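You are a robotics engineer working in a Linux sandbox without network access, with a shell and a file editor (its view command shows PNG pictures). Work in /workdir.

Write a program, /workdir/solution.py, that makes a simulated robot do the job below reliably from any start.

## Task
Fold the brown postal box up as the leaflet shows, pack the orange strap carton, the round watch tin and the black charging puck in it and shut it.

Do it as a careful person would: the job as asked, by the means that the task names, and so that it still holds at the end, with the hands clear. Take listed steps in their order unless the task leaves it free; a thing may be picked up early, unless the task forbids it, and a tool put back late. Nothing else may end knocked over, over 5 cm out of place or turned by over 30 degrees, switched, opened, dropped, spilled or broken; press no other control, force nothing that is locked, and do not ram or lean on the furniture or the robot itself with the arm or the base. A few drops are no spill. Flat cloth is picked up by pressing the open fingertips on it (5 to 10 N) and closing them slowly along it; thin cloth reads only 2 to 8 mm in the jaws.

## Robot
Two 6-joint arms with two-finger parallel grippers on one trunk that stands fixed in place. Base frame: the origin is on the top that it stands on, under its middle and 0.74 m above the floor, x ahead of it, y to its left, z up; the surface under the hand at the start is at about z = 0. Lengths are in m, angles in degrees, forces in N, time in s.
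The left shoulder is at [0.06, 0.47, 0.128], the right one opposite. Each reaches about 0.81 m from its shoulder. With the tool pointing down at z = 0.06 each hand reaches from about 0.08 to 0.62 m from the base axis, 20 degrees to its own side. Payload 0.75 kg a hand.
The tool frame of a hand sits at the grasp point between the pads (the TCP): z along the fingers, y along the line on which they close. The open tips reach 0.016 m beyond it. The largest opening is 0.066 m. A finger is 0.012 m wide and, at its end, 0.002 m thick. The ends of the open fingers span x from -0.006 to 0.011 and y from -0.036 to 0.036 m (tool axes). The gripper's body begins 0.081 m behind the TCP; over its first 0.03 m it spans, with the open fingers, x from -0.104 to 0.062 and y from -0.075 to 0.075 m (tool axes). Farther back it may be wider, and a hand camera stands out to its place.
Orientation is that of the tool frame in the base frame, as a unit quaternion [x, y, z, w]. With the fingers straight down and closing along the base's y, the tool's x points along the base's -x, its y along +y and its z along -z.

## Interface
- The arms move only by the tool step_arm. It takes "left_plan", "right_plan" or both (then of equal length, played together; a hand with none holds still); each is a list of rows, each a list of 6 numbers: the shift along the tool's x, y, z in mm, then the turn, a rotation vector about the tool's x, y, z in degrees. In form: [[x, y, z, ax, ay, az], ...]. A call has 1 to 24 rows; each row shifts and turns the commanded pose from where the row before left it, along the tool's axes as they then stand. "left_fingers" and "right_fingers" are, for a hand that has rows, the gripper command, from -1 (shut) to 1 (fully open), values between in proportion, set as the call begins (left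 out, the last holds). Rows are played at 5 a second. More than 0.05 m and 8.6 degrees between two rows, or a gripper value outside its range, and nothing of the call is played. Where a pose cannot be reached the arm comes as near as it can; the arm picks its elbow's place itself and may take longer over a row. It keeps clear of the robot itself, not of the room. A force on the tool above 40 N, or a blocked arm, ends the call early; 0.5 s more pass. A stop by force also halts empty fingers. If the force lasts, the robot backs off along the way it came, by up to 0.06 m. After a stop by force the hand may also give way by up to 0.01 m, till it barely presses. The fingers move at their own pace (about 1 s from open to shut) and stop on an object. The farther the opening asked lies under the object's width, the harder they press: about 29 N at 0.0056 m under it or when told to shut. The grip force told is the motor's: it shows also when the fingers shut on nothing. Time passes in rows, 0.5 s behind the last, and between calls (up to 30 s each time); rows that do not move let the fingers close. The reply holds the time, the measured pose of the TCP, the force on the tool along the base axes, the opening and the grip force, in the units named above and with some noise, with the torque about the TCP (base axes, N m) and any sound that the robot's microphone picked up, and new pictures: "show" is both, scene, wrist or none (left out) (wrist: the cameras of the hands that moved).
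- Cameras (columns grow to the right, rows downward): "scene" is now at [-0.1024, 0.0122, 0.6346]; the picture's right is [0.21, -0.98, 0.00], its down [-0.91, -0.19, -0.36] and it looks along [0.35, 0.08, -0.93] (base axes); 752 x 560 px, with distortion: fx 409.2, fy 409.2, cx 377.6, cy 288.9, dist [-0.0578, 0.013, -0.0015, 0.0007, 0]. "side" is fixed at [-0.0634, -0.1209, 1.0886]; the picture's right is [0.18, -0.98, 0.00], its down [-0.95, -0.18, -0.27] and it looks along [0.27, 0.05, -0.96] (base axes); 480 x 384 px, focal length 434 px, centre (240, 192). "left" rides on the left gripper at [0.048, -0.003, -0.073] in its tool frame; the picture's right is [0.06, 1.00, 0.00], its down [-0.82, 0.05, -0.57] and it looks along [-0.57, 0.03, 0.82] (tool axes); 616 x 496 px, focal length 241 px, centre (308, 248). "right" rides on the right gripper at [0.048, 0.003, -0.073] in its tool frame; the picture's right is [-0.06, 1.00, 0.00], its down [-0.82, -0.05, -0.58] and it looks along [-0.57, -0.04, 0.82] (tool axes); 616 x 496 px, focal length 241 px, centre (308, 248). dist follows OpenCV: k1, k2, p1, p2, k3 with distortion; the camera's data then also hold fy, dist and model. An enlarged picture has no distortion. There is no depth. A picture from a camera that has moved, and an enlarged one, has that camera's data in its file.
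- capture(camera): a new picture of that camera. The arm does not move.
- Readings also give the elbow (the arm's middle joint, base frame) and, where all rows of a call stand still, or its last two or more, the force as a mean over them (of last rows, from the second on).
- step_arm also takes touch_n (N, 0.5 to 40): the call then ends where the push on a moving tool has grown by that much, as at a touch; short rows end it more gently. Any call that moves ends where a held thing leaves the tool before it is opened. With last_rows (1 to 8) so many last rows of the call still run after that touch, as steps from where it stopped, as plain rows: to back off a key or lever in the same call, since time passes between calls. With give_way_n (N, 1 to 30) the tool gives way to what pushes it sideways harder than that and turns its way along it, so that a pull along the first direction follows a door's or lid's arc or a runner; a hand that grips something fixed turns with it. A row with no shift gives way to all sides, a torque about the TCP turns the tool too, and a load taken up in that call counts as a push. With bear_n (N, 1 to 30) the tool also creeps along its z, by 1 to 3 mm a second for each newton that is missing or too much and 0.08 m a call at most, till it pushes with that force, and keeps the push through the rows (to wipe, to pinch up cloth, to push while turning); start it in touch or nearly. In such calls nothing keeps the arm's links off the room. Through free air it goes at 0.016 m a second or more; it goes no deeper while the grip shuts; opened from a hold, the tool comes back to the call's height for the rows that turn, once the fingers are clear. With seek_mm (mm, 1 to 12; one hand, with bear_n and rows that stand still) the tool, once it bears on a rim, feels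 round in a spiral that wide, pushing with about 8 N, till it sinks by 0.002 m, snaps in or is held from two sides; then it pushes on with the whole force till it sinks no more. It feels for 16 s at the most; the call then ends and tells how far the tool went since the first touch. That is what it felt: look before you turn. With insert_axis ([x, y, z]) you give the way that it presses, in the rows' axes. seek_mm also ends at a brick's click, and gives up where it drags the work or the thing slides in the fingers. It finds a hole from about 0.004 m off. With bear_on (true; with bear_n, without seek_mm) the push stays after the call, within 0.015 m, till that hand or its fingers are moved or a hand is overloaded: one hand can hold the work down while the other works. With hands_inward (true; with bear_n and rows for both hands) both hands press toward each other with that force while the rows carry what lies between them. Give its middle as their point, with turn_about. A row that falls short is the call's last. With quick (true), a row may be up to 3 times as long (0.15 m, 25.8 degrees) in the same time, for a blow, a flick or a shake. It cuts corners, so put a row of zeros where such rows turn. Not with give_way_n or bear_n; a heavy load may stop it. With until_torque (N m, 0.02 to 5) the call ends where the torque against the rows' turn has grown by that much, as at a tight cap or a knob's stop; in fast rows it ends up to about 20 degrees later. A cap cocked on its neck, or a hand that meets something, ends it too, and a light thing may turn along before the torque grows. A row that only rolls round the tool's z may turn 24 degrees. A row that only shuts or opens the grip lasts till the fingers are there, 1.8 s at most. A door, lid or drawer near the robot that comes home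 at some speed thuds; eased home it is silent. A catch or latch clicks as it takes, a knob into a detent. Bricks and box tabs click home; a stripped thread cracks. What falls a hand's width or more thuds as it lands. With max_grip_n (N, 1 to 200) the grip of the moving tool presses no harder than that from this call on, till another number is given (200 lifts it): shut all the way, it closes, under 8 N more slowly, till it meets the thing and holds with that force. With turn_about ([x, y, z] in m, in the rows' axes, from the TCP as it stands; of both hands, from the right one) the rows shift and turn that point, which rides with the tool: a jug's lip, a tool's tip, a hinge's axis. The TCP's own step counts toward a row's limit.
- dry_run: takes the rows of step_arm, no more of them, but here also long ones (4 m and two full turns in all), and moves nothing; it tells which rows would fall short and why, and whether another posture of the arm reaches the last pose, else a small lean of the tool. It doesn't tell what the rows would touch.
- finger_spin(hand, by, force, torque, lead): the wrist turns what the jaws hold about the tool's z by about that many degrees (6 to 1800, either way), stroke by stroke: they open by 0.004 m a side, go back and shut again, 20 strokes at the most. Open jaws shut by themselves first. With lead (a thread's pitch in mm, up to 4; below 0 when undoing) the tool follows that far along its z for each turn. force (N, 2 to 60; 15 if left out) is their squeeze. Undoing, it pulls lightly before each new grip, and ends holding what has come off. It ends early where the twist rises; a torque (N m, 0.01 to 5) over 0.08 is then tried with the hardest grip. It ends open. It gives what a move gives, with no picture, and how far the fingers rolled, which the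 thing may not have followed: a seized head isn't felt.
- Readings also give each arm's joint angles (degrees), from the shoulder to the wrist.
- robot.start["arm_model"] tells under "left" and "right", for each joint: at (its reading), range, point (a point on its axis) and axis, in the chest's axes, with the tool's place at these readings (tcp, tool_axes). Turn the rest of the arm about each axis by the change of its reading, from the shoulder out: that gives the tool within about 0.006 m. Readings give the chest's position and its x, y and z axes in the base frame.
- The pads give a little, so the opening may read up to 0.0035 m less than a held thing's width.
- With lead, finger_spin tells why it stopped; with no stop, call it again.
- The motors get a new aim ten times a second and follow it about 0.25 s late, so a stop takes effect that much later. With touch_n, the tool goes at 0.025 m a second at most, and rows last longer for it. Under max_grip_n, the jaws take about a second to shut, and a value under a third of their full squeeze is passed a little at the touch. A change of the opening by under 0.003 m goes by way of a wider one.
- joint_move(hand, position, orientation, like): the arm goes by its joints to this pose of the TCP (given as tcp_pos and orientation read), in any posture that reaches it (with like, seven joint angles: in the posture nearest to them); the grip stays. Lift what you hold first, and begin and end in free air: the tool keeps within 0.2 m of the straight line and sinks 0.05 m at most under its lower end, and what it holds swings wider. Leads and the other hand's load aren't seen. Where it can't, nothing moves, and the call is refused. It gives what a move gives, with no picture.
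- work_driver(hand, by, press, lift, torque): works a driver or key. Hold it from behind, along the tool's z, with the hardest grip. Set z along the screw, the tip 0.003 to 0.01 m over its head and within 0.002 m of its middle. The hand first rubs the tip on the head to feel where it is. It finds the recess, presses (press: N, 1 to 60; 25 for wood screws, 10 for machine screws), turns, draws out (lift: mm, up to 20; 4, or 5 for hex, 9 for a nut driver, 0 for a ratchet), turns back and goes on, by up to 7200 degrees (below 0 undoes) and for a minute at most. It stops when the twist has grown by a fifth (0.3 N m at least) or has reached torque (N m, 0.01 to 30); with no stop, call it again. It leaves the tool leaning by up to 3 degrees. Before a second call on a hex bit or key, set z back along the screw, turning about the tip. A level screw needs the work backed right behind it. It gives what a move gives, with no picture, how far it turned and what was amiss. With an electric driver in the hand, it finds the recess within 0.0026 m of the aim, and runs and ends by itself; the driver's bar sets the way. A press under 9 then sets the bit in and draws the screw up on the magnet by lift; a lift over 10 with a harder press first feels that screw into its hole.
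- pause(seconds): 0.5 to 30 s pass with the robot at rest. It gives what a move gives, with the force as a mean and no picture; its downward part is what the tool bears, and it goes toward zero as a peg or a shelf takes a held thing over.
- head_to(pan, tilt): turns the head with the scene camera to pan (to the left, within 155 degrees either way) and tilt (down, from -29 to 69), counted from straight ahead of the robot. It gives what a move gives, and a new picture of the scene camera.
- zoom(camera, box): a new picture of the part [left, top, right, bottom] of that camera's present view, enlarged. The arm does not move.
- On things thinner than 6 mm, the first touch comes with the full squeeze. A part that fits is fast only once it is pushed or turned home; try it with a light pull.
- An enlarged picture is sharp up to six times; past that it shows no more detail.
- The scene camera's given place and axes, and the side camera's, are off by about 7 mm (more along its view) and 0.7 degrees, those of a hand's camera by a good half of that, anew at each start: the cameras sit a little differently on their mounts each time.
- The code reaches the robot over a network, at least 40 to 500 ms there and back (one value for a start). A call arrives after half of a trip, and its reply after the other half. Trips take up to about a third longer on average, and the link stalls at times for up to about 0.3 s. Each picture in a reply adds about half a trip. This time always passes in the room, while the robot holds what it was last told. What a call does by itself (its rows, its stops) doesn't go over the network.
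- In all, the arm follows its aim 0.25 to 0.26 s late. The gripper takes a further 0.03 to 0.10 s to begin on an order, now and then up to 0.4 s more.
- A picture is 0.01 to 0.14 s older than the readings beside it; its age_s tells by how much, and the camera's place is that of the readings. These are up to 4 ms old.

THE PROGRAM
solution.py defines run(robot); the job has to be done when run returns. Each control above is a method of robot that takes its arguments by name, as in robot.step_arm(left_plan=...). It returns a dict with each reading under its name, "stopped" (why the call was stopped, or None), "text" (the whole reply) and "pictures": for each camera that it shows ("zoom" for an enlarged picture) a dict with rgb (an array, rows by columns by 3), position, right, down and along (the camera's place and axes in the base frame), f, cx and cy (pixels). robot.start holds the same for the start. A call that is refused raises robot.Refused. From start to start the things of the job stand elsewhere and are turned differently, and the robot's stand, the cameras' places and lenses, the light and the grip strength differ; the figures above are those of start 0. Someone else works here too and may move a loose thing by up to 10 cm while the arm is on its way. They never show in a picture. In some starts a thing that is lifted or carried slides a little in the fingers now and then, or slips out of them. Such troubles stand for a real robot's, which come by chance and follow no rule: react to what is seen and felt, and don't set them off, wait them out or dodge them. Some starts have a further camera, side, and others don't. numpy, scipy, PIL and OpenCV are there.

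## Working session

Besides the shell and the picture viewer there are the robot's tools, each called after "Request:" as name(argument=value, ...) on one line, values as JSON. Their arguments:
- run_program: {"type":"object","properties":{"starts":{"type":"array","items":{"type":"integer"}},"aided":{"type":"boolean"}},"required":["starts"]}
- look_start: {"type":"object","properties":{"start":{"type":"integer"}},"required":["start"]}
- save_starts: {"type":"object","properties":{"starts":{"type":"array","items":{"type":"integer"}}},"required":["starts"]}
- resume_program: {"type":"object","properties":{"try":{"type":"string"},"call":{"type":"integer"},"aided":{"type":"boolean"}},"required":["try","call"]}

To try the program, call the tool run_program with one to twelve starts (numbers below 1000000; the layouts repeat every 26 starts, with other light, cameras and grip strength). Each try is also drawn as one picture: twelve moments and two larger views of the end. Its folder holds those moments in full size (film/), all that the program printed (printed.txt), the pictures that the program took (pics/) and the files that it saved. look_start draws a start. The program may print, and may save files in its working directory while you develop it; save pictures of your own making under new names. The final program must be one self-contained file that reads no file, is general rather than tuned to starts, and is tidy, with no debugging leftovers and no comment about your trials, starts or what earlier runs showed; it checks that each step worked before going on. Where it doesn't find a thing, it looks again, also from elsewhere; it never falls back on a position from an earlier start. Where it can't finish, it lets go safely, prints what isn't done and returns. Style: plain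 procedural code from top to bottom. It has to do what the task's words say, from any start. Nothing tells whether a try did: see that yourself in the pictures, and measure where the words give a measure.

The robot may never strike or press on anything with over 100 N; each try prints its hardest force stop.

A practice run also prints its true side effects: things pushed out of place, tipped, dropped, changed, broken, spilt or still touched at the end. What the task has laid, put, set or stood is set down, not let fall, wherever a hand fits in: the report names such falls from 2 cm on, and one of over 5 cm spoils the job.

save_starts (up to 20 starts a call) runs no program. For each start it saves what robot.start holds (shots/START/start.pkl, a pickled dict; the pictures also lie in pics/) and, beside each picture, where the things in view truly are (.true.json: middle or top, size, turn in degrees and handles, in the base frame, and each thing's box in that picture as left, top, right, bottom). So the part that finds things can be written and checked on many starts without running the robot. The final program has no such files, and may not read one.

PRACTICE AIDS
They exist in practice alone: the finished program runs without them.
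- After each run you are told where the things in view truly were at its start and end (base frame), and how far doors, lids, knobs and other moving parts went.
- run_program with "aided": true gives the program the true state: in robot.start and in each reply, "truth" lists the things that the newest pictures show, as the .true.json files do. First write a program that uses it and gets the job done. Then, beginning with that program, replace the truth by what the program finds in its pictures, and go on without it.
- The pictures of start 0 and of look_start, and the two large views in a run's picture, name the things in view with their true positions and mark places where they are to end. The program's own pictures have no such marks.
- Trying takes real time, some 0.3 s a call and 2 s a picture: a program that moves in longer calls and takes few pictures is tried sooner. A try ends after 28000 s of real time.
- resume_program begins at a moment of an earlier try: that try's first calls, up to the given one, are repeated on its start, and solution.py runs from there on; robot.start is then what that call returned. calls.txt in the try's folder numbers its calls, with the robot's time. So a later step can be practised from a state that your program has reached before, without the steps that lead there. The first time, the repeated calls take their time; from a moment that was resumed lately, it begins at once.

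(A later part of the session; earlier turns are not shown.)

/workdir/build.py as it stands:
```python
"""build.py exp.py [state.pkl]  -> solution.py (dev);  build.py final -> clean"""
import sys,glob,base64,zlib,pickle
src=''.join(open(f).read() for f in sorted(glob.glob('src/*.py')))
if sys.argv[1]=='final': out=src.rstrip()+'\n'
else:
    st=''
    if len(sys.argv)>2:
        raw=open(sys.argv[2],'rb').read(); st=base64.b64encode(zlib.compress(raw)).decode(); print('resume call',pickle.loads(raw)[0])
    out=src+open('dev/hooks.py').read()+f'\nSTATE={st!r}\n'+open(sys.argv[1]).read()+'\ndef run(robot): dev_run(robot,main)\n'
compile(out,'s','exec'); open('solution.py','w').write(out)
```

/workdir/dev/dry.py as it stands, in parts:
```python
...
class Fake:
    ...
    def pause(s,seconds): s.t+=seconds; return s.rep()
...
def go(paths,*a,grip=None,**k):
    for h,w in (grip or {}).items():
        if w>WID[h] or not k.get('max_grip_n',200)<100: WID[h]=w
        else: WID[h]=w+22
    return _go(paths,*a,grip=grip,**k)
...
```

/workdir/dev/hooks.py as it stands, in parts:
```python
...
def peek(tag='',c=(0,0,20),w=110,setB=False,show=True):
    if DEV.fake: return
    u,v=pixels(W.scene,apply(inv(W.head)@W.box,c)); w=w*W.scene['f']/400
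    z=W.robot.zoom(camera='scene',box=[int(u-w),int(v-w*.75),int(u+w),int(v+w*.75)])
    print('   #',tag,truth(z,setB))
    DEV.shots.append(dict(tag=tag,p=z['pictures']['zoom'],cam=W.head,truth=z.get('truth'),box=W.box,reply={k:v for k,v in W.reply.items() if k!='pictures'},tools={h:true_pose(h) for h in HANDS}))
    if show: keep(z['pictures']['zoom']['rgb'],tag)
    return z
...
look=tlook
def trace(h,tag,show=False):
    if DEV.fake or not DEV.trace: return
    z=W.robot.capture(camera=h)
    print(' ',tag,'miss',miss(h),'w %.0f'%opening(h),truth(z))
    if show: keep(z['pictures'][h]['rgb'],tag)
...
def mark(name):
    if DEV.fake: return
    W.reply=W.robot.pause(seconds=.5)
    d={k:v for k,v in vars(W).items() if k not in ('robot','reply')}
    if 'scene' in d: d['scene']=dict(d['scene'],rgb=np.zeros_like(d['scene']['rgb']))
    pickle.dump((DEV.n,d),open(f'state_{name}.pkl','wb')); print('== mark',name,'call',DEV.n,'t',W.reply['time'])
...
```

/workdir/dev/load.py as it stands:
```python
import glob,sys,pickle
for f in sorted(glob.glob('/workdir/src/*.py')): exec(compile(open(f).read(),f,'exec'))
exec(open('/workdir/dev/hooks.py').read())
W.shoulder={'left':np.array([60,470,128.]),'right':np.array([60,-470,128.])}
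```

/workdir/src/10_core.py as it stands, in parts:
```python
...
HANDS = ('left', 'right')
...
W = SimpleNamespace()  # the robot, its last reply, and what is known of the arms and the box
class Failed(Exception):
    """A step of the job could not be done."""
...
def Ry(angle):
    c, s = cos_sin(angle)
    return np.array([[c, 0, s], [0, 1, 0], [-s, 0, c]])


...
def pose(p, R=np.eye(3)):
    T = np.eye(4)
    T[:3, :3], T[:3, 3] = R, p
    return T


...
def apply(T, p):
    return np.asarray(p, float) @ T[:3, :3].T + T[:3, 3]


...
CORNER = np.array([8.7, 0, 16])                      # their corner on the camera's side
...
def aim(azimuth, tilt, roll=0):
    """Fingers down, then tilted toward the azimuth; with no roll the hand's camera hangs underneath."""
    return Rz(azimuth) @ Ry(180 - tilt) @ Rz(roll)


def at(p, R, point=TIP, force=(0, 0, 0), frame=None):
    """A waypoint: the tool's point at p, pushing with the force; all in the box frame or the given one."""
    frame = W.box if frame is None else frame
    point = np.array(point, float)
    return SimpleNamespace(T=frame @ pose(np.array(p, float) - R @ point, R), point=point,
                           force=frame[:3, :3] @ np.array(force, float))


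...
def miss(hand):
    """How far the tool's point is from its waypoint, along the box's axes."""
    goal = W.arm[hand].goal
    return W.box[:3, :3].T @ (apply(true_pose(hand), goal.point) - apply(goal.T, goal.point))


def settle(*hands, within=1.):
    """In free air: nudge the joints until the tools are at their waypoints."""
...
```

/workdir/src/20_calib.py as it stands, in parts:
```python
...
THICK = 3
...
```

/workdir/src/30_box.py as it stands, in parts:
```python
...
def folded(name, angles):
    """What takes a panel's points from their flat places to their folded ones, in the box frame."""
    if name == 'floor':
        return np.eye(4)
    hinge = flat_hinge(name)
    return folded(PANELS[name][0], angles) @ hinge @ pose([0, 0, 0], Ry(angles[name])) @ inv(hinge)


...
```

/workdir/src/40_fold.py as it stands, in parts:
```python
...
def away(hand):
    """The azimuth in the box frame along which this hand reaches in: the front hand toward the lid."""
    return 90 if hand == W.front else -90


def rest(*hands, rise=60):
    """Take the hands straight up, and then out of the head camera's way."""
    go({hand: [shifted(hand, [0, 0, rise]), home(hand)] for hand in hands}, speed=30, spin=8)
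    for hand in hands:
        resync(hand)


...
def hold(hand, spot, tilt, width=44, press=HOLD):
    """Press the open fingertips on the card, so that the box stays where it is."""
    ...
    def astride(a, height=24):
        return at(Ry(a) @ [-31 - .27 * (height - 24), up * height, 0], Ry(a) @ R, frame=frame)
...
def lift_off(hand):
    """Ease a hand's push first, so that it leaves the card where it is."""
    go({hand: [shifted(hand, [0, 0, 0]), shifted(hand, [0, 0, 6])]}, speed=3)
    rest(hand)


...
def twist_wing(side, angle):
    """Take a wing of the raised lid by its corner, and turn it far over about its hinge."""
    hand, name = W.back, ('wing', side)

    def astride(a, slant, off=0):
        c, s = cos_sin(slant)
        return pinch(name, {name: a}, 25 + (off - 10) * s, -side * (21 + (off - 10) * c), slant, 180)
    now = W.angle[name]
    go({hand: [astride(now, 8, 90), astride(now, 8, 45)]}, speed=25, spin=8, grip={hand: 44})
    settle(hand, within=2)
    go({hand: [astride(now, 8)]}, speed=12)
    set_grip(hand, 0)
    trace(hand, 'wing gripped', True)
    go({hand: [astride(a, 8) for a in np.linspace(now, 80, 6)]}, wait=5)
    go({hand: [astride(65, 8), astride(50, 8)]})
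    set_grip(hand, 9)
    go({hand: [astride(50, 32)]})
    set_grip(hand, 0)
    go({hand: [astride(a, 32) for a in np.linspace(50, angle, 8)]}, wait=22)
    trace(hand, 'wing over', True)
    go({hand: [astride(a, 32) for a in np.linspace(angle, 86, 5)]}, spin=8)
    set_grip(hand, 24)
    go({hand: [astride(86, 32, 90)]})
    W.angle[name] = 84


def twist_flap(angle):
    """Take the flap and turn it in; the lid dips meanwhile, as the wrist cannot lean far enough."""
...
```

View /workdir/v/a.jpg

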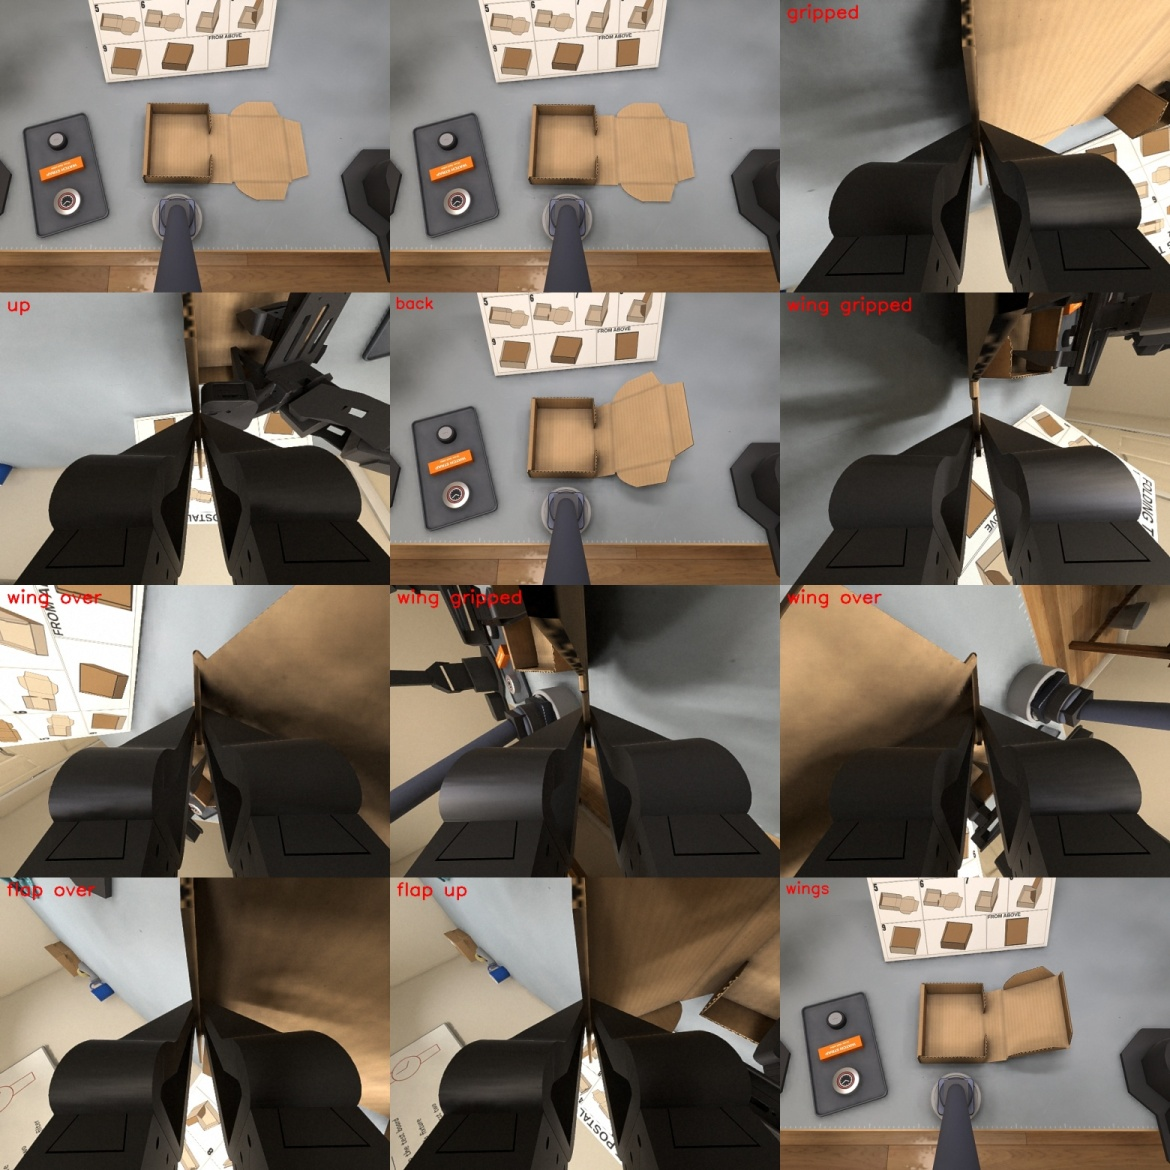

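```bash
cd /workdir; cat > src/60_shut.py <<'EOF'


# ---------------------------------------------------------------- shutting

def on_lid(back, lid, push, radius=88, tilt=45):
    """A waypoint with the fingertips on the lid's outer face, or, while the lid is low, the fingers under its end."""
    frame, R = folded('lid', {'back': back, 'lid': lid}), aim(away(W.back), tilt)
    if back + lid < 100 - tilt:
        under = 133 - radius
        return at(apply(frame, (0, 253.5, 0)), R, (-1.6 - .17 * under, 0, 16 - under), frame[:3, 2] * push)
    corner = CORNER if back + lid > 180 - tilt else (-1.6, 0, 16)
    return at(apply(frame, (0, 119.5 + radius, 0)), R, corner, frame[:3, 2] * push)


def on_ridge(tilt, height=0, force=(0, 0, 0), y=-67.5):
    return at((0, y, 51 + height), aim(away(W.front), tilt, 180 * W.side * -1), (-1.6, 0, 16), force)


def shut_lid():
    """One hand swings the lid over; the other holds the front wall, and its fingers guide the flap in like a shoehorn."""
    hand, holder = W.back, W.front
    back, lid = W.angle['back'], W.angle['lid']
    start = on_lid(back - 7, lid, 0)
    above = SimpleNamespace(T=pose(W.box[:3, 1] * 30 + 90 * Z) @ start.T, point=start.point, force=start.force)
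    beside = SimpleNamespace(T=pose(W.box[:3, 1] * 12) @ start.T, point=start.point, force=start.force)
    go({hand: [above, beside], holder: [on_ridge(42, 90), on_ridge(42, 10)]}, speed=25, spin=8, grip={hand: 50, holder: 44})
    settle(holder)
    go({holder: [on_ridge(42), on_ridge(42, 0, -28 * Z), on_ridge(42, 0, 5 * Y - 28 * Z)]}, speed=4)
    go({hand: [start] + [on_lid(b, lid, 2.5) for b in np.linspace(back, 89, 9)]}, speed=12)
    peek('up')
    go({hand: [on_lid(89, a, 4) for a in np.linspace(lid, 40, 5)]}, speed=10)
    peek('lid40')
    go({hand: [on_lid(89, a, 5) for a in (48, 56)]}, speed=5)
    peek('lid56'); trace(holder, 'lid56', True)
    go({hand: [on_lid(89, a, 6) for a in (62, 69)]}, speed=5)
    peek('lid69'); trace(holder, 'lid69', True)
    go({holder: [on_ridge(25, 0, 5 * Y - 25 * Z), on_ridge(4, 0, 6 * Y - 22 * Z)], hand: [on_lid(89, 69, 8), on_lid(89, 69, 10)]}, spin=3)
    peek('horn'); trace(holder, 'horn', True)
    go({hand: [on_lid(89, a, 14) for a in (74, 79)]}, speed=3, wait=2)
    peek('in'); trace(holder, 'in', True); trace(hand, 'in')
    go({holder: [on_ridge(4, 0, -6 * Z), on_ridge(15, 2, y=-72), on_ridge(25, 15, y=-90)]}, speed=4)
    rest(holder)
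    peek('free')
    go({hand: [on_lid(89, a, 20) for a in (84, 90)]}, speed=3, wait=20)
    peek('down')
    lift_off(hand)
EOF
cat > exp.py <<'EOF'
def main(robot):
    shut_lid(); look('shut'); W.robot.pause(seconds=20); look('later'); mark('shut')
EOF
python3 dev/dry.py runs/044_start0/state_wings.pkl
```

```text
l shut_lid:37 < main:2 {'jump': -18} [-75, 14, 104, -2, 56, -164]
r rest:14 < lift_off:171 < shut_lid:46 {'jump': -16} [23, -32, 116, -2, 96, -20]
time 71.8
```

```bash
cd /workdir; python3 build.py exp.py runs/044_start0/state_wings.pkl
```

```text
resume call 567
```

Request:
resume_program(try="044_start0", call=567, aided=true)

```text
start 0: the program ran to its end; ended at 933 s after 11 calls; force stops 1, the hardest at 48 N; side effects: post box lid is still touched; picture: runs/045_start0/film.png
truly, at the start (base frame, m): brown postal box middle [0.195, -0.045, 0.002], turned 164.0 degrees; orange strap carton middle [0.11, 0.253, 0.013], turned 111.0 degrees; brown postal box inside top [0.195, -0.047, 0.003], turned 164.0 degrees; round watch tin middle [0.038, 0.229, 0.014], turned 108.0 degrees; black charging puck middle [0.179, 0.275, 0.013], turned 108.0 degrees; brown postal box left lid wing middle [0.239, -0.254, 0.002], turned to 0.0 degrees (shut 90.0, open 0.0); goods tray middle [0.11, 0.253, 0.006], turned 108.0 degrees; brown postal box lid flap middle [0.12, -0.307, 0.002], turned to 0.0 degrees (shut 90.0, open 0.0); brown postal box left back ear middle [0.275, -0.167, 0.002], turned to 0.0 degrees (shut 90.0, open 0.0); brown postal box inner wall middle [0.236, 0.099, 0.002], turned to 0.0 degrees (shut 90.0, open 0.0); brown postal box lid middle [0.144, -0.224, 0.002], turned to 0.0 degrees (shut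 90.0, open 0.0); brown postal box wall top middle [0.229, 0.073, 0.002], turned to -0.0 degrees (shut 90.0, open 0.0); brown postal box front wall middle [0.221, 0.047, 0.002], turned to -0.0 degrees (shut 90.0, open 0.0); brown postal box left front ear middle [0.328, 0.018, 0.002], turned to -0.0 degrees (shut 90.0, open 0.0); brown postal box right front ear middle [0.116, 0.079, 0.002], turned to -0.0 degrees (shut 90.0, open 0.0); postal box leaflet middle [0.464, -0.016, 0.133], turned -83.0 degrees
truly, at the end (base frame, m): brown postal box middle [0.167, 0.046, 0.001], turned -177.0 degrees; orange strap carton middle [0.11, 0.253, 0.013], turned 111.0 degrees; brown postal box inside top [0.167, 0.044, 0.003], turned -177.0 degrees; round watch tin middle [0.038, 0.229, 0.014], turned 108.0 degrees; black charging puck middle [0.179, 0.275, 0.013], turned 108.0 degrees; brown postal box lid middle [0.169, 0.002, 0.109], turned to 29.5 degrees (shut 90.0, open 0.0); brown postal box wall top middle [0.163, 0.114, 0.049], turned to 93.7 degrees (shut 90.0, open 0.0); brown postal box inner wall middle [0.163, 0.111, 0.025], turned to 85.5 degrees (shut 90.0, open 0.0); brown postal box front wall middle [0.163, 0.118, 0.026], turned to 89.4 degrees (shut 90.0, open 0.0); brown postal box lid flap middle [0.167, 0.051, 0.167], turned to 68.2 degrees (shut 90.0, open 0.0); brown postal box right front ear middle [0.106, 0.111, 0.026], turned to 89.6 degrees (shut 90.0, open 0.0); brown postal box right lid wing middle [0.083, 0.014, 0.104], turned to 80.0 degrees (shut 90.0, open 0.0); brown postal box left lid wing middle [0.253, 0.024, 0.104], turned to 80.3 degrees (shut 90.0, open 0.0); brown postal box left side middle [0.253, 0.051, 0.026], turned to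 89.7 degrees (shut 90.0, open 0.0); brown postal box right side middle [0.08, 0.041, 0.026], turned to 89.8 degrees (shut 90.0, open 0.0); brown postal box back wall middle [0.171, -0.027, 0.026], turned to 87.0 degrees (shut 90.0, open 0.0)
truly, parts that move: brown postal box left lid wing turns from 90 (shut) to 0 (open) degrees: 0 at the start, 0 to 138.9 on the way, 80.3 at the end; brown postal box lid flap turns from 90 (shut) to 0 (open) degrees: 0 at the start, -20.7 to 118.5 on the way, 68.2 at the end; brown postal box left back ear turns from 90 (shut) to 0 (open) degrees: 0 at the start, 0 to 89.1 on the way, 85.6 at the end; brown postal box inner wall turns from 90 (shut) to 0 (open) degrees: 0 at the start, 0 to 90.5 on the way, 85.5 at the end; brown postal box lid turns from 90 (shut) to 0 (open) degrees: 0 at the start, -0.1 to 37.8 on the way, 29.5 at the end; brown postal box wall top turns from 90 (shut) to 0 (open) degrees: -0 at the start, -0 to 93.7 on the way, 93.7 at the end; brown postal box front wall turns from 90 (shut) to 0 (open) degrees: -0 at the start, -0 to 90.1 on the way, 89.4 at the end; brown postal box left front ear turns from 90 (shut) to 0 (open) degrees: -0 at the start, -0 to -0 on the way, -0 at the end
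   # up dbox 0,-1,-0 TILT 1 z0.003 L=90 R=90 Rf=90 F=90 T=93 I=87 B=84 lid=11 flap=68 Lw=80 Rw=81
   # lid40 dbox 0,-1,-0 TILT 1 z0.002 L=90 R=90 Rf=90 F=89 T=93 I=86 B=90 lid=38 flap=68 Lw=80 Rw=81
 last):
  File "solution.py", line 1039, in dev_run
    main(robot)
    ~~~~^^^^^^^
  File "solution.py", line 1058, in main
    shut_lid(); look('shut'); W.robot.pause(seconds=20); look('later'); mark('shut')
    ~~~~~~~~^^
  File "solution.py", line 933, in shut_lid
    go({hand: [on_lid(89, a, 5) for a in (48, 56)]}, speed=5)
    ~~^^^^^^^^^^^^^^^^^^^^^^^^^^^^^^^^^^^^^^^^^^^^^^^^^^^^^^^
  File "solution.py", line 228, in go
    play({hand: plan + [[0.] * 6] * wait for hand, plan in rows.items()}, grip, **options)
    ~~~~^^^^^^^^^^^^^^^^^^^^^^^^^^^^^^^^^^^^^^^^^^^^^^^^^^^^^^^^^^^^^^^^^^^^^^^^^^^^^^^^^^
  File "solution.py", line 238, in play
    raise Stopped('the arm was ' + W.reply['stopped'])
<run_path>.Stopped: the arm was stopped in row 7 (left hand): the force on the tool passed its limit at 48 N (the readings are from after the stop); the commanded pose is now the measured one
```

```bash
cd /workdir; cat > dev/forces.py <<'EOF'
exec(open('/workdir/dev/load.py').read())
L=pickle.load(open(sys.argv[1]+'/log.pkl','rb'))
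a,b=(int(x) for x in sys.argv[2:4]) if len(sys.argv)>2 else (0,1e9)
for e in L:
    if a<=e['n']<=b:
        r=e['r']; print(e['n'],r['time'],*['%s F%s ff%s p%s w%.0f'%(h[0],np.array(r[h+'_wrist_force']).round().astype(int),e['arm'][h]['goal'].force.round().astype(int),(np.array(r[h+'_tcp_pos'])*1000).round().astype(int),r[h+'_width']*1000) for h in HANDS],(r['stopped'] or '')[:50])
EOF
python3 dev/forces.py runs/045_start0; python3 dev/forces.py runs/044_start0 508 520 | cut -c1-70;  python3 dev/forces.py runs/043_start0 352 372| cut -c1-70
```

```text
568 914.4 l F[1 2 0] ff[0 0 0] p[171  87  72] w44 r F[ 1 -1  4] ff[0 0 0] p[ 163 -232   41] w50 
569 915.6 l F[-5  5  1] ff[0 0 0] p[171  84  75] w44 r F[ 2 -1  4] ff[0 0 0] p[ 163 -232   41] w50 
570 916.8 l F[ 4 -5 -2] ff[0 0 0] p[174  85  75] w44 r F[ 1 -2  3] ff[0 0 0] p[ 163 -232   41] w50 
571 918.0 l F[ 3 -2 -3] ff[0 0 0] p[169  88  72] w44 r F[ 1 -2  2] ff[0 0 0] p[ 162 -232   40] w50 
572 919.1 l F[ 1 -1 -1] ff[0 0 0] p[171  84  75] w44 r F[ 0 -1  2] ff[0 0 0] p[ 162 -232   40] w50 
573 922.7 l F[ 1  2 16] ff[  0  -5 -28] p[170  87  64] w44 r F[-3  1  2] ff[0 0 0] p[ 161 -232   39] w50 
574 928.1 l F[ 0  3 16] ff[  0  -5 -28] p[170  87  64] w44 r F[-2 -8 -1] ff[0 2 0] p[166 -72 144] w50 
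576 930.9 l F[ 0  1 15] ff[  0  -5 -28] p[170  87  64] w44 r F[-2 -7  2] ff[ 0  3 -3] p[165 -23 125] w50 
578 932.9 l F[1 0 2] ff[  0  -5 -28] p[171  89  65] w44 r F[1 4 2] ff[ 0  3 -4] p[166  -7 128] w50 stopped in row 7 (left hand): the force on the too
508 784.3 l F[0 1 1] ff[0 0 0] p[238 393 244] w44 r F[-1  0  0] ff[0 0
509 788.8 l F[ 1 -1  3] ff[0 0 0] p[193  -2  33] w44 r F[ 0 -1  0] ff[
510 791.6 l F[-2  0 18] ff[  0   0 -23] p[194  -3  23] w44 r F[0 0 1] 
511 794.4 l F[-1  0 18] ff[  0   0 -23] p[194  -3  23] w44 r F[1 0 4] 
512 795.9 l F[-1 -1 19] ff[  0   0 -23] p[194  -3  23] w44 r F[ 1 -1  
513 797.7 l F[ 0 -1 20] ff[  0   0 -23] p[194  -3  23] w44 r F[-1 -2  
515 802.8 l F[-1 -1 19] ff[  0   0 -23] p[194  -3  23] w44 r F[ 7  5 -
516 804.8 l F[ 0 -2 22] ff[  0   0 -23] p[194  -3  23] w44 r F[-6 -2 -
517 806.5 l F[-1 -2 20] ff[  0   0 -23] p[194  -3  23] w44 r F[-1 -1 -
518 808.1 l F[ 1 -1 21] ff[  0   0 -23] p[194  -3  23] w44 r F[-5 -6 -
519 809.1 l F[ 0 -2 22] ff[  0   0 -23] p[194  -3  23] w44 r F[-5 -4  
520 814.5 l F[ 0 -2 21] ff[  0   0 -23] p[194  -3  23] w44 r F[3 6 1] 
352 547.0 l F[1 0 3] ff[0 0 0] p[184 -48  80] w66 r F[0 0 0] ff[0 0 0]
353 548.2 l F[  3 -14  -1] ff[0 0 0] p[186 -46  79] w66 r F[0 0 1] ff[
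354 549.4 l F[  4 -13   0] ff[0 0 0] p[186 -46  81] w66 r F[-1  0  1] 
355 552.6 l F[ 0 -4 27] ff[  0   0 -30] p[185 -47  67] w66 r F[ 0 -1 -
356 555.3 l F[ 1 -4 28] ff[  0   0 -30] p[185 -46  67] w66 r F[-1 -1  
358 558.4 l F[ 1 -1 -4] ff[0 0 0] p[184 -47  73] w66 r F[-1  1  0] ff[
359 562.8 l F[-1  0 -4] ff[0 0 0] p[239 392 244] w66 r F[0 0 0] ff[0 0
368 569.4 l F[2 0 3] ff[0 0 0] p[192 -33  82] w44 r F[-1 -1  0] ff[0 0
369 570.6 l F[ 0  1 -5] ff[0 0 0] p[192 -33  83] w44 r F[-1  0  0] ff[
370 573.4 l F[ 1 -4 19] ff[  0   0 -23] p[194 -31  71] w44 r F[0 0 0] 
371 576.2 l F[ 1 -3 20] ff[  0   0 -23] p[194 -31  71] w44 r F[1 0 3] 
372 577.8 l F[ 2 -2 20] ff[  0   0 -23] p[194 -31  71] w44 r F[1 0 4] 
```

View /workdir/runs/045_start0/sheet.jpg

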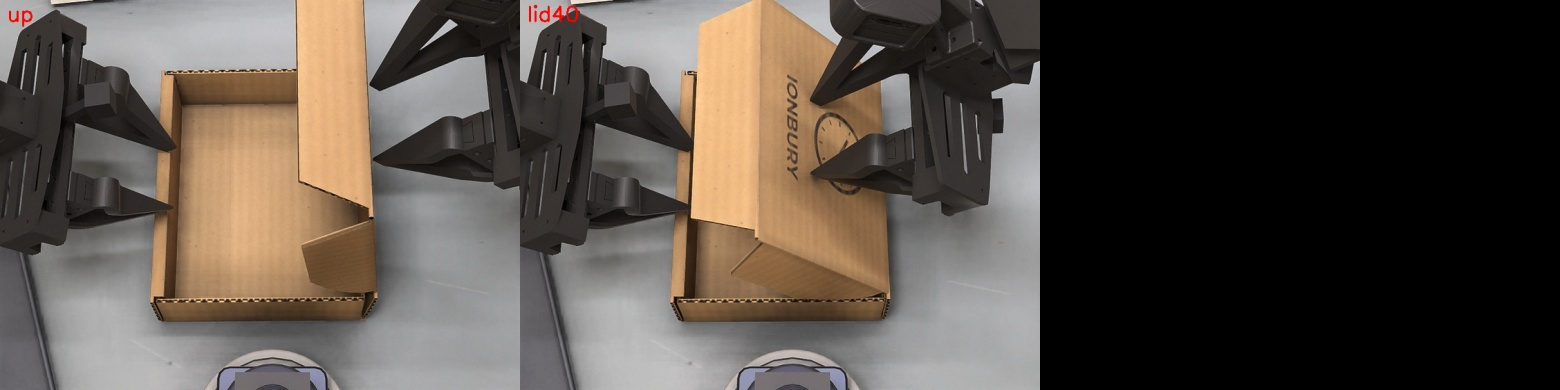

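```bash
cd /workdir; tail -3 runs/045_start0/calls.txt | cut -c1-600; ls runs/045_start0/film; python3 - <<'EOF'
exec(open('/workdir/dev/load.py').read())
L=pickle.load(open('runs/045_start0/log.pkl','rb'))
print(L[-1]['r']['text'])
print(L[-2]['r']['text'][:700])
EOF
```

```text
576 930.9 s step_arm
577 931.0 s zoom
578 932.9 s step_arm
00_637s.png
01_670s.png
02_670s.png
03_707s.png
04_746s.png
05_789s.png
06_789s.png
07_831s.png
08_877s.png
09_923s.png
10_923s.png
11_933s.png
time: 932.9
left_tcp_pos: [0.1711, 0.0892, 0.0649]
left_orientation: [0.667, -0.652, 0.267, 0.241]
left_wrist_force: [0.7, 0.1, 2.5]
left_torque: [0.04, 0.1, -0.04]
left_width: 0.0439
left_finger_force: 0.0
left_joint angles: [67.4, -0.2, 0.0, 136.0, 74.3, 13.1, 89.4]
left_elbow: [0.0821, 0.4162, 0.428]
right_tcp_pos: [0.1658, -0.0071, 0.1284]
right_orientation: [0.656, -0.652, -0.266, -0.271]
right_wrist_force: [1.1, 4.3, 1.9]
right_torque: [-0.16, 0.1, 0.09]
right_width: 0.05
right_finger_force: 0.3
right_joint angles: [72.0, 4.1, 0.0, 116.5, 38.0, 20.3, -49.7]
right_elbow: [0.085, -0.3931, 0.423]
right joints allow a turn about the tool's z of: [220.0, -120.0]
chest position: [0.0001, -0.0002, 0.1282]
chest axes: [[1.0, 0.0, 0.0], [0.0, 1.0, 0.0], [0.0, 0.0, 1.0]]
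head pan, tilt: [0.0, 68.0]
stops so far: 1, the hardest at 48 N
stopped in row 7 (left hand): the force on the tool passed its limit at 48 N (the readings are from after the stop); the commanded pose is now the measured one
time: 930.9
left_tcp_pos: [0.1696, 0.0867, 0.0639]
left_orientation: [0.668, -0.652, 0.266, 0.24]
left_wrist_force: [0.5, 0.6, 15.1]
left_torque: [-0.29, 0.29, 0.01]
left_width: 0.0439
left_finger_force: 0.1
left_joint angles: [67.9, 0.3, 0.0, 135.7, 74.3, 12.9, 89.8]
left_elbow: [0.083, 0.414, 0.428]
right_tcp_pos: [0.1653, -0.0229, 0.1246]
right_orientation: [0.656, -0.654, -0.263, -0.269]
right_wrist_force: [-1.6, -6.8, 1.8]
right_torque: [-0.1, 0.18, 0.09]
right_width: 0.05
right_finger_force: 0.1
right_joint angles: [71.4, 2.0, 0.0, 119.8, 39.5, 19.8, -51.7]
right_elbow: [0.082, -0.404, 0.426]
right joints allow a turn about the tool's z of: [230.0, -120.0]
chest position: [0.0001, -0.0
```

```bash
cd /workdir; sed -i 's/sing=12/sing=21/' dev/dry.py; python3 - <<'EOF'
s=open('src/60_shut.py').read()
s=s.replace("aim(away(W.back), tilt)","Ry(-15 * W.side) @ aim(away(W.back), tilt)")
s=s.replace("aim(away(W.front), tilt, 180 * W.side * -1)","Ry(-15 * W.side) @ aim(away(W.front), tilt, 180)")
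s=s.replace("grip={hand: 50, holder: 44}","grip={hand: 0, holder: 0}")
s=s.replace("on_ridge(42, 0, -28 * Z), on_ridge(42, 0, 5 * Y - 28 * Z)","on_ridge(42, 0, -23 * Z), on_ridge(42, 0, 5 * Y - 23 * Z)").replace("5 * Y - 25 * Z","5 * Y - 22 * Z").replace("6 * Y - 22 * Z","6 * Y - 20 * Z")
open('src/60_shut.py','w').write(s)
EOF
python3 dev/dry.py runs/044_start0/state_wings.pkl
```

```text
r shut_lid:29 < main:2 {'card': 8} [61, -5, 125, 55, 37, -61]
time 71.6
```

```bash
cd /workdir; python3 build.py exp.py runs/044_start0/state_wings.pkl
```

```text
resume call 567
```

Request:
resume_program(try="044_start0", call=567, aided=true)

```text
start 0: the program ran to its end; ended at 932 s after 10 calls; force stops 1, the hardest at 40 N; side effects: post box roll is still touched; post box lid is still touched; picture: runs/046_start0/film.png
truly, at the start (base frame, m): brown postal box middle [0.195, -0.045, 0.002], turned 164.0 degrees; orange strap carton middle [0.11, 0.253, 0.013], turned 111.0 degrees; brown postal box inside top [0.195, -0.047, 0.003], turned 164.0 degrees; round watch tin middle [0.038, 0.229, 0.014], turned 108.0 degrees; black charging puck middle [0.179, 0.275, 0.013], turned 108.0 degrees; brown postal box left lid wing middle [0.239, -0.254, 0.002], turned to 0.0 degrees (shut 90.0, open 0.0); goods tray middle [0.11, 0.253, 0.006], turned 108.0 degrees; brown postal box lid flap middle [0.12, -0.307, 0.002], turned to 0.0 degrees (shut 90.0, open 0.0); brown postal box left back ear middle [0.275, -0.167, 0.002], turned to 0.0 degrees (shut 90.0, open 0.0); brown postal box inner wall middle [0.236, 0.099, 0.002], turned to 0.0 degrees (shut 90.0, open 0.0); brown postal box lid middle [0.144, -0.224, 0.002], turned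 to 0.0 degrees (shut 90.0, open 0.0); brown postal box wall top middle [0.229, 0.073, 0.002], turned to -0.0 degrees (shut 90.0, open 0.0); brown postal box front wall middle [0.221, 0.047, 0.002], turned to -0.0 degrees (shut 90.0, open 0.0); brown postal box left front ear middle [0.328, 0.018, 0.002], turned to -0.0 degrees (shut 90.0, open 0.0); brown postal box right front ear middle [0.116, 0.079, 0.002], turned to -0.0 degrees (shut 90.0, open 0.0); postal box leaflet middle [0.464, -0.016, 0.133], turned -83.0 degrees
truly, at the end (base frame, m): brown postal box middle [0.169, 0.008, 0.012], turned -179.0 degrees; orange strap carton middle [0.11, 0.253, 0.013], turned 111.0 degrees; brown postal box inside top [0.169, 0.007, 0.014], turned -179.0 degrees; round watch tin middle [0.038, 0.229, 0.014], turned 108.0 degrees; black charging puck middle [0.179, 0.275, 0.013], turned 108.0 degrees; brown postal box wall top middle [0.168, 0.082, 0.049], turned to 92.3 degrees (shut 90.0, open 0.0); brown postal box lid middle [0.169, -0.003, 0.113], turned to 40.7 degrees (shut 90.0, open 0.0); brown postal box front wall middle [0.168, 0.082, 0.025], turned to 90.5 degrees (shut 90.0, open 0.0); brown postal box inner wall middle [0.168, 0.075, 0.026], turned to 86.8 degrees (shut 90.0, open 0.0); brown postal box lid flap middle [0.168, 0.065, 0.146], turned to 68.3 degrees (shut 90.0, open 0.0); brown postal box right front ear middle [0.111, 0.078, 0.026], turned to 90.7 degrees (shut 90.0, open 0.0); brown postal box left lid wing middle [0.254, 0.011, 0.101], turned to 80.0 degrees (shut 90.0, open 0.0); brown postal box right lid wing middle [0.083, 0.01, 0.101], turned to 79.3 degrees (shut 90.0, open 0.0); brown postal box back wall middle [0.17, -0.058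, 0.047], turned to 91.0 degrees (shut 90.0, open 0.0); brown postal box left side middle [0.256, 0.013, 0.036], turned to 89.5 degrees (shut 90.0, open 0.0); brown postal box left back ear middle [0.23, -0.049, 0.045], turned to 102.0 degrees (shut 90.0, open 0.0)
truly, parts that move: brown postal box left lid wing turns from 90 (shut) to 0 (open) degrees: 0 at the start, 0 to 80.5 on the way, 80 at the end; brown postal box lid flap turns from 90 (shut) to 0 (open) degrees: 0 at the start, 0 to 68.4 on the way, 68.3 at the end; brown postal box left back ear turns from 90 (shut) to 0 (open) degrees: 0 at the start, 0 to 102.1 on the way, 102 at the end; brown postal box inner wall turns from 90 (shut) to 0 (open) degrees: 0 at the start, 0 to 90.5 on the way, 86.8 at the end; brown postal box lid turns from 90 (shut) to 0 (open) degrees: 0 at the start, 0 to 40.7 on the way, 40.7 at the end; brown postal box wall top turns from 90 (shut) to 0 (open) degrees: -0 at the start, -0 to 92.3 on the way, 92.3 at the end; brown postal box front wall turns from 90 (shut) to 0 (open) degrees: -0 at the start, -0 to 90.5 on the way, 90.5 at the end; brown postal box left front ear turns from 90 (shut) to 0 (open) degrees: -0 at the start, -0 to -0 on the way, -0 at the end
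   # up dbox 0,0,-0 TILT 1 z0.003 L=89 R=90 Rf=90 F=90 T=91 I=88 B=84 lid=11 flap=68 Lw=80 Rw=81
   # lid40 dbox 0,0,-0 L=89 Rf=90 Lb=90 F=90 T=91 I=88 B=90 lid=38 flap=68 Lw=80 Rw=81
last):
  File "solution.py", line 1039, in dev_run
    main(robot)
    ~~~~^^^^^^^
  File "solution.py", line 1058, in main
    shut_lid(); look('shut'); W.robot.pause(seconds=20); look('later'); mark('shut')
    ~~~~~~~~^^
  File "solution.py", line 933, in shut_lid
    go({hand: [on_lid(89, a, 5) for a in (48, 56)]}, speed=5)
    ~~^^^^^^^^^^^^^^^^^^^^^^^^^^^^^^^^^^^^^^^^^^^^^^^^^^^^^^^
  File "solution.py", line 228, in go
    play({hand: plan + [[0.] * 6] * wait for hand, plan in rows.items()}, grip, **options)
    ~~~~^^^^^^^^^^^^^^^^^^^^^^^^^^^^^^^^^^^^^^^^^^^^^^^^^^^^^^^^^^^^^^^^^^^^^^^^^^^^^^^^^^
  File "solution.py", line 238, in play
    raise Stopped('the arm was ' + W.reply['stopped'])
<run_path>.Stopped: the arm was stopped in row 7 (right hand): the force on the tool passed its limit at 40 N (the readings are from after the stop); the commanded pose is now the measured one
```

```bash
cd /workdir; python3 dev/forces.py runs/046_start0; python3 - <<'EOF'
exec(open('/workdir/dev/load.py').read())
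S=pickle.load(open('runs/046_start0/shots.pkl','rb'))
p=S[-1]['p']['rgb']; print(p.shape)
a=cv2.imread(sorted(__import__('glob').glob('runs/046_start0/film/*'))[-1]); print(a.shape)
f=cv2.imread('runs/046_start0/film.png'); print(f.shape)
cv2.imwrite('v/a.jpg',np.hstack([cv2.resize(p[:,:,::-1],(752,564)),cv2.resize(a[170:370,280:547],(752,564),interpolation=cv2.INTER_CUBIC)]))
for t in S[-1]['truth']:
    if 'wing' in t['name'] or 'back' in t['name'] or t['name'].endswith('lid'): print({k:v for k,v in t.items() if k!='box'})
EOF
```

```text
568 914.4 l F[2 0 3] ff[0 0 0] p[175  85  72] w0 r F[ 1 -1  4] ff[0 0 0] p[ 156 -232   42] w0 
569 915.6 l F[ 1 -3 -3] ff[0 0 0] p[175  83  73] w0 r F[ 2 -1  4] ff[0 0 0] p[ 156 -232   41] w0 
570 916.8 l F[ 4 -6 -4] ff[0 0 0] p[174  85  72] w0 r F[ 1 -1  3] ff[0 0 0] p[ 156 -232   41] w0 
571 918.0 l F[ 0  0 -4] ff[0 0 0] p[174  84  74] w0 r F[ 0 -1  3] ff[0 0 0] p[ 156 -232   41] w0 
572 921.1 l F[-2  3 18] ff[  0  -5 -23] p[174  85  63] w0 r F[ 2 -1  4] ff[0 0 0] p[ 155 -232   41] w0 
573 926.5 l F[-2  3 19] ff[  0  -5 -23] p[174  85  63] w0 r F[-2 -8 -1] ff[0 2 0] p[168 -74 142] w0 
575 929.3 l F[-1  3 18] ff[  0  -5 -23] p[174  85  63] w0 r F[-3 -9  2] ff[ 0  3 -3] p[168 -23 122] w0 
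577 931.7 l F[-1  4  3] ff[  0  -5 -23] p[175  91  64] w0 r F[-1 -3  2] ff[ 0  3 -4] p[169  -3 131] w0 stopped in row 7 (right hand): the force on the to
(561, 752, 3)
(400, 640, 3)
(1000, 1280, 3)
{'name': 'brown postal box lid', 'centre': [0.168, -0.021, 0.102], 'moves': 'turns', 'axis': [-1.0, -0.01, 0.0], 'pivot': [0.168, -0.063, 0.05], 'now': 38.3, 'shut_open': [90.0, 0.0]}
{'name': 'brown postal box left lid wing', 'centre': [0.253, -0.005, 0.093], 'handles': [[0.255, 0.013, 0.093]], 'moves': 'turns', 'axis': [0.0, 0.63, 0.78], 'pivot': [0.25, -0.021, 0.102], 'now': 80.5, 'shut_open': [90.0, 0.0]}
{'name': 'brown postal box right lid wing', 'centre': [0.083, -0.006, 0.093], 'handles': [[0.081, 0.012, 0.093]], 'moves': 'turns', 'axis': [0.0, -0.63, -0.78], 'pivot': [0.086, -0.022, 0.102], 'now': 80.8, 'shut_open': [90.0, 0.0]}
{'name': 'brown postal box back wall', 'centre': [0.168, -0.064, 0.027], 'moves': 'turns', 'axis': [-1.0, -0.01, 0.0], 'pivot': [0.168, -0.064, 0.002], 'now': 90.5, 'shut_open': [90.0, 0.0]}
{'name': 'brown postal box left back ear', 'centre': [0.228, -0.06, 0.027], 'handles': [[0.207, -0.06, 0.017]], 'moves': 'turns', 'axis': [-0.01, -0.01, -1.0], 'pivot': [0.255, -0.06, 0.027], 'now': 90.0, 'shut_open': [90.0, 0.0]}
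```

View /workdir/v/a.jpg

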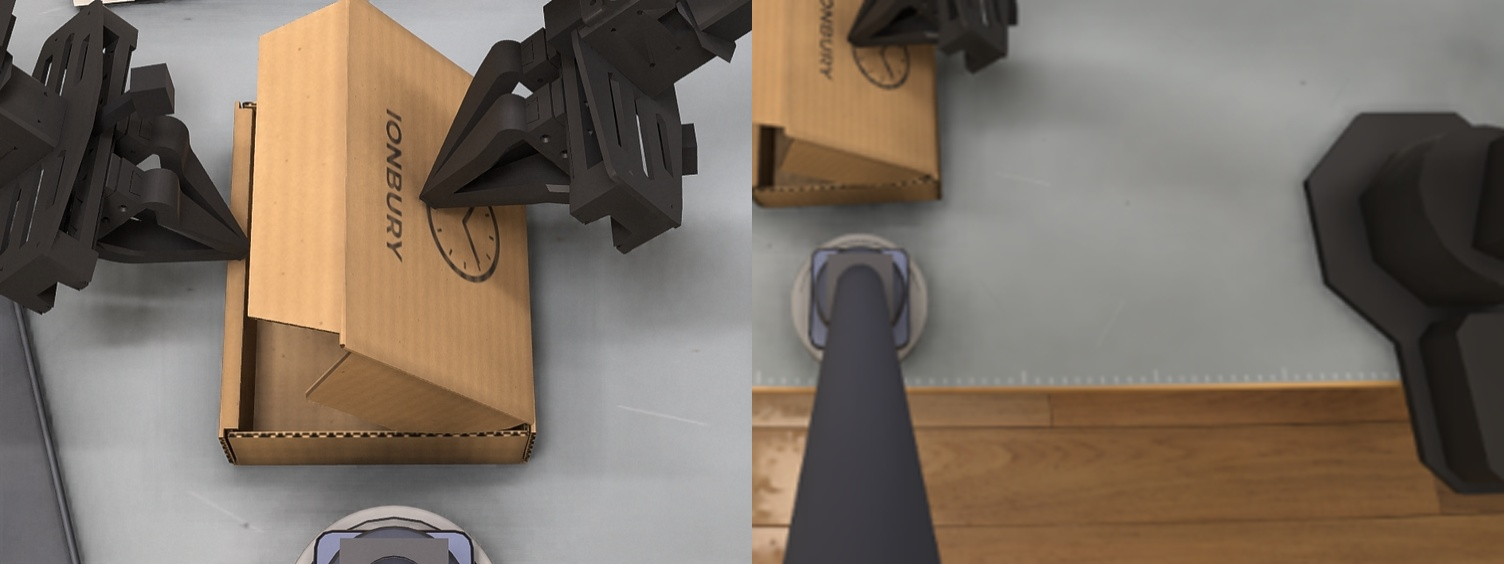

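```bash
cd /workdir
python3 - <<'EOF'
s=open('src/40_fold.py').read()
s=s.replace("25 + (off - 10) * s, -side * (21 + (off - 10) * c)","32 + (off - 10) * s, -side * (22 + (off - 10) * c)")
s=s.replace("astride(50, 32)","astride(50, 26)").replace("astride(a, 32) for a in np.linspace(50, angle, 8)]}, wait=22","astride(a, 26) for a in np.linspace(50, angle, 8)]}, wait=32")
s=s.replace("astride(a, 32) for a in np.linspace(angle, 86, 5)","astride(a, 26) for a in np.linspace(angle, 92, 5)").replace("astride(86, 32, 90)","astride(92, 26, 90)").replace("W.angle[name] = 84","W.angle[name] = 89")
s=s.replace("    trace(hand, 'wing gripped', True)\n","")
open('src/40_fold.py','w').write(s)
s=open('src/60_shut.py').read()
s=s.replace("""    go({hand: [on_lid(89, a, 5) for a in (48, 56)]}, speed=5)
""","""    for a in 45, 50, 56:
        go({hand: [on_lid(89, a, 5)]}, speed=4)
        trace(hand, 'lid%d' % a)
        if miss(hand)[2] > 5:
            peek('jam')
            raise Failed('jam')
""")
open('src/60_shut.py','w').write(s)
EOF
cat > exp.py <<'EOF'
def main(robot):
    hold(W.front,(-30*W.side,4,THICK),23)
    for s in (-1,1): twist_wing(s,153)
    twist_flap(120)
    rest(W.back); lift_off(W.front); look('wings',False); mark('wings')
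    shut_lid(); look('shut'); W.robot.pause(seconds=20); look('later'); mark('shut')
EOF
python3 dev/dry.py runs/044_start0/state_back.pkl; python3 build.py exp.py runs/044_start0/state_back.pkl
```

```text
r twist_wing:290 < main:3 {'leaf': 4} [114, -41, 157, -54, 33, -23]
r twist_wing:292 < main:3 {'sing': 21, 'leaf': -5} [107, -28, 156, -76, 21, -4]
r twist_wing:294 < main:3 {'sing': 20, 'leaf': -5} [87, -26, 145, 1, 21, -13]
r twist_wing:295 < main:3 {'sing': 20} [96, -27, 148, -30, 20, -7]
r twist_wing:299 < main:3 {'sing': 18, 'card': 1} [55, -13, 138, 50, 53, -12]
r twist_wing:301 < main:3 {'sing': 18, 'card': 1} [84, -18, 131, 3, 45, -6]
r twist_flap:315 < main:4 {'card': 1} [88, 19, 111, -29, 94, 88]
r twist_flap:317 < main:4 {'card': 1} [88, 26, 75, -33, 119, 74]
r rest:14 < main:5 {'jump': -15} [23, -32, 116, -2, 96, -20]
r shut_lid:29 < main:6 {'card': 1} [61, -5, 125, 55, 37, -61]
time 201.20000000000002
resume call 508
```

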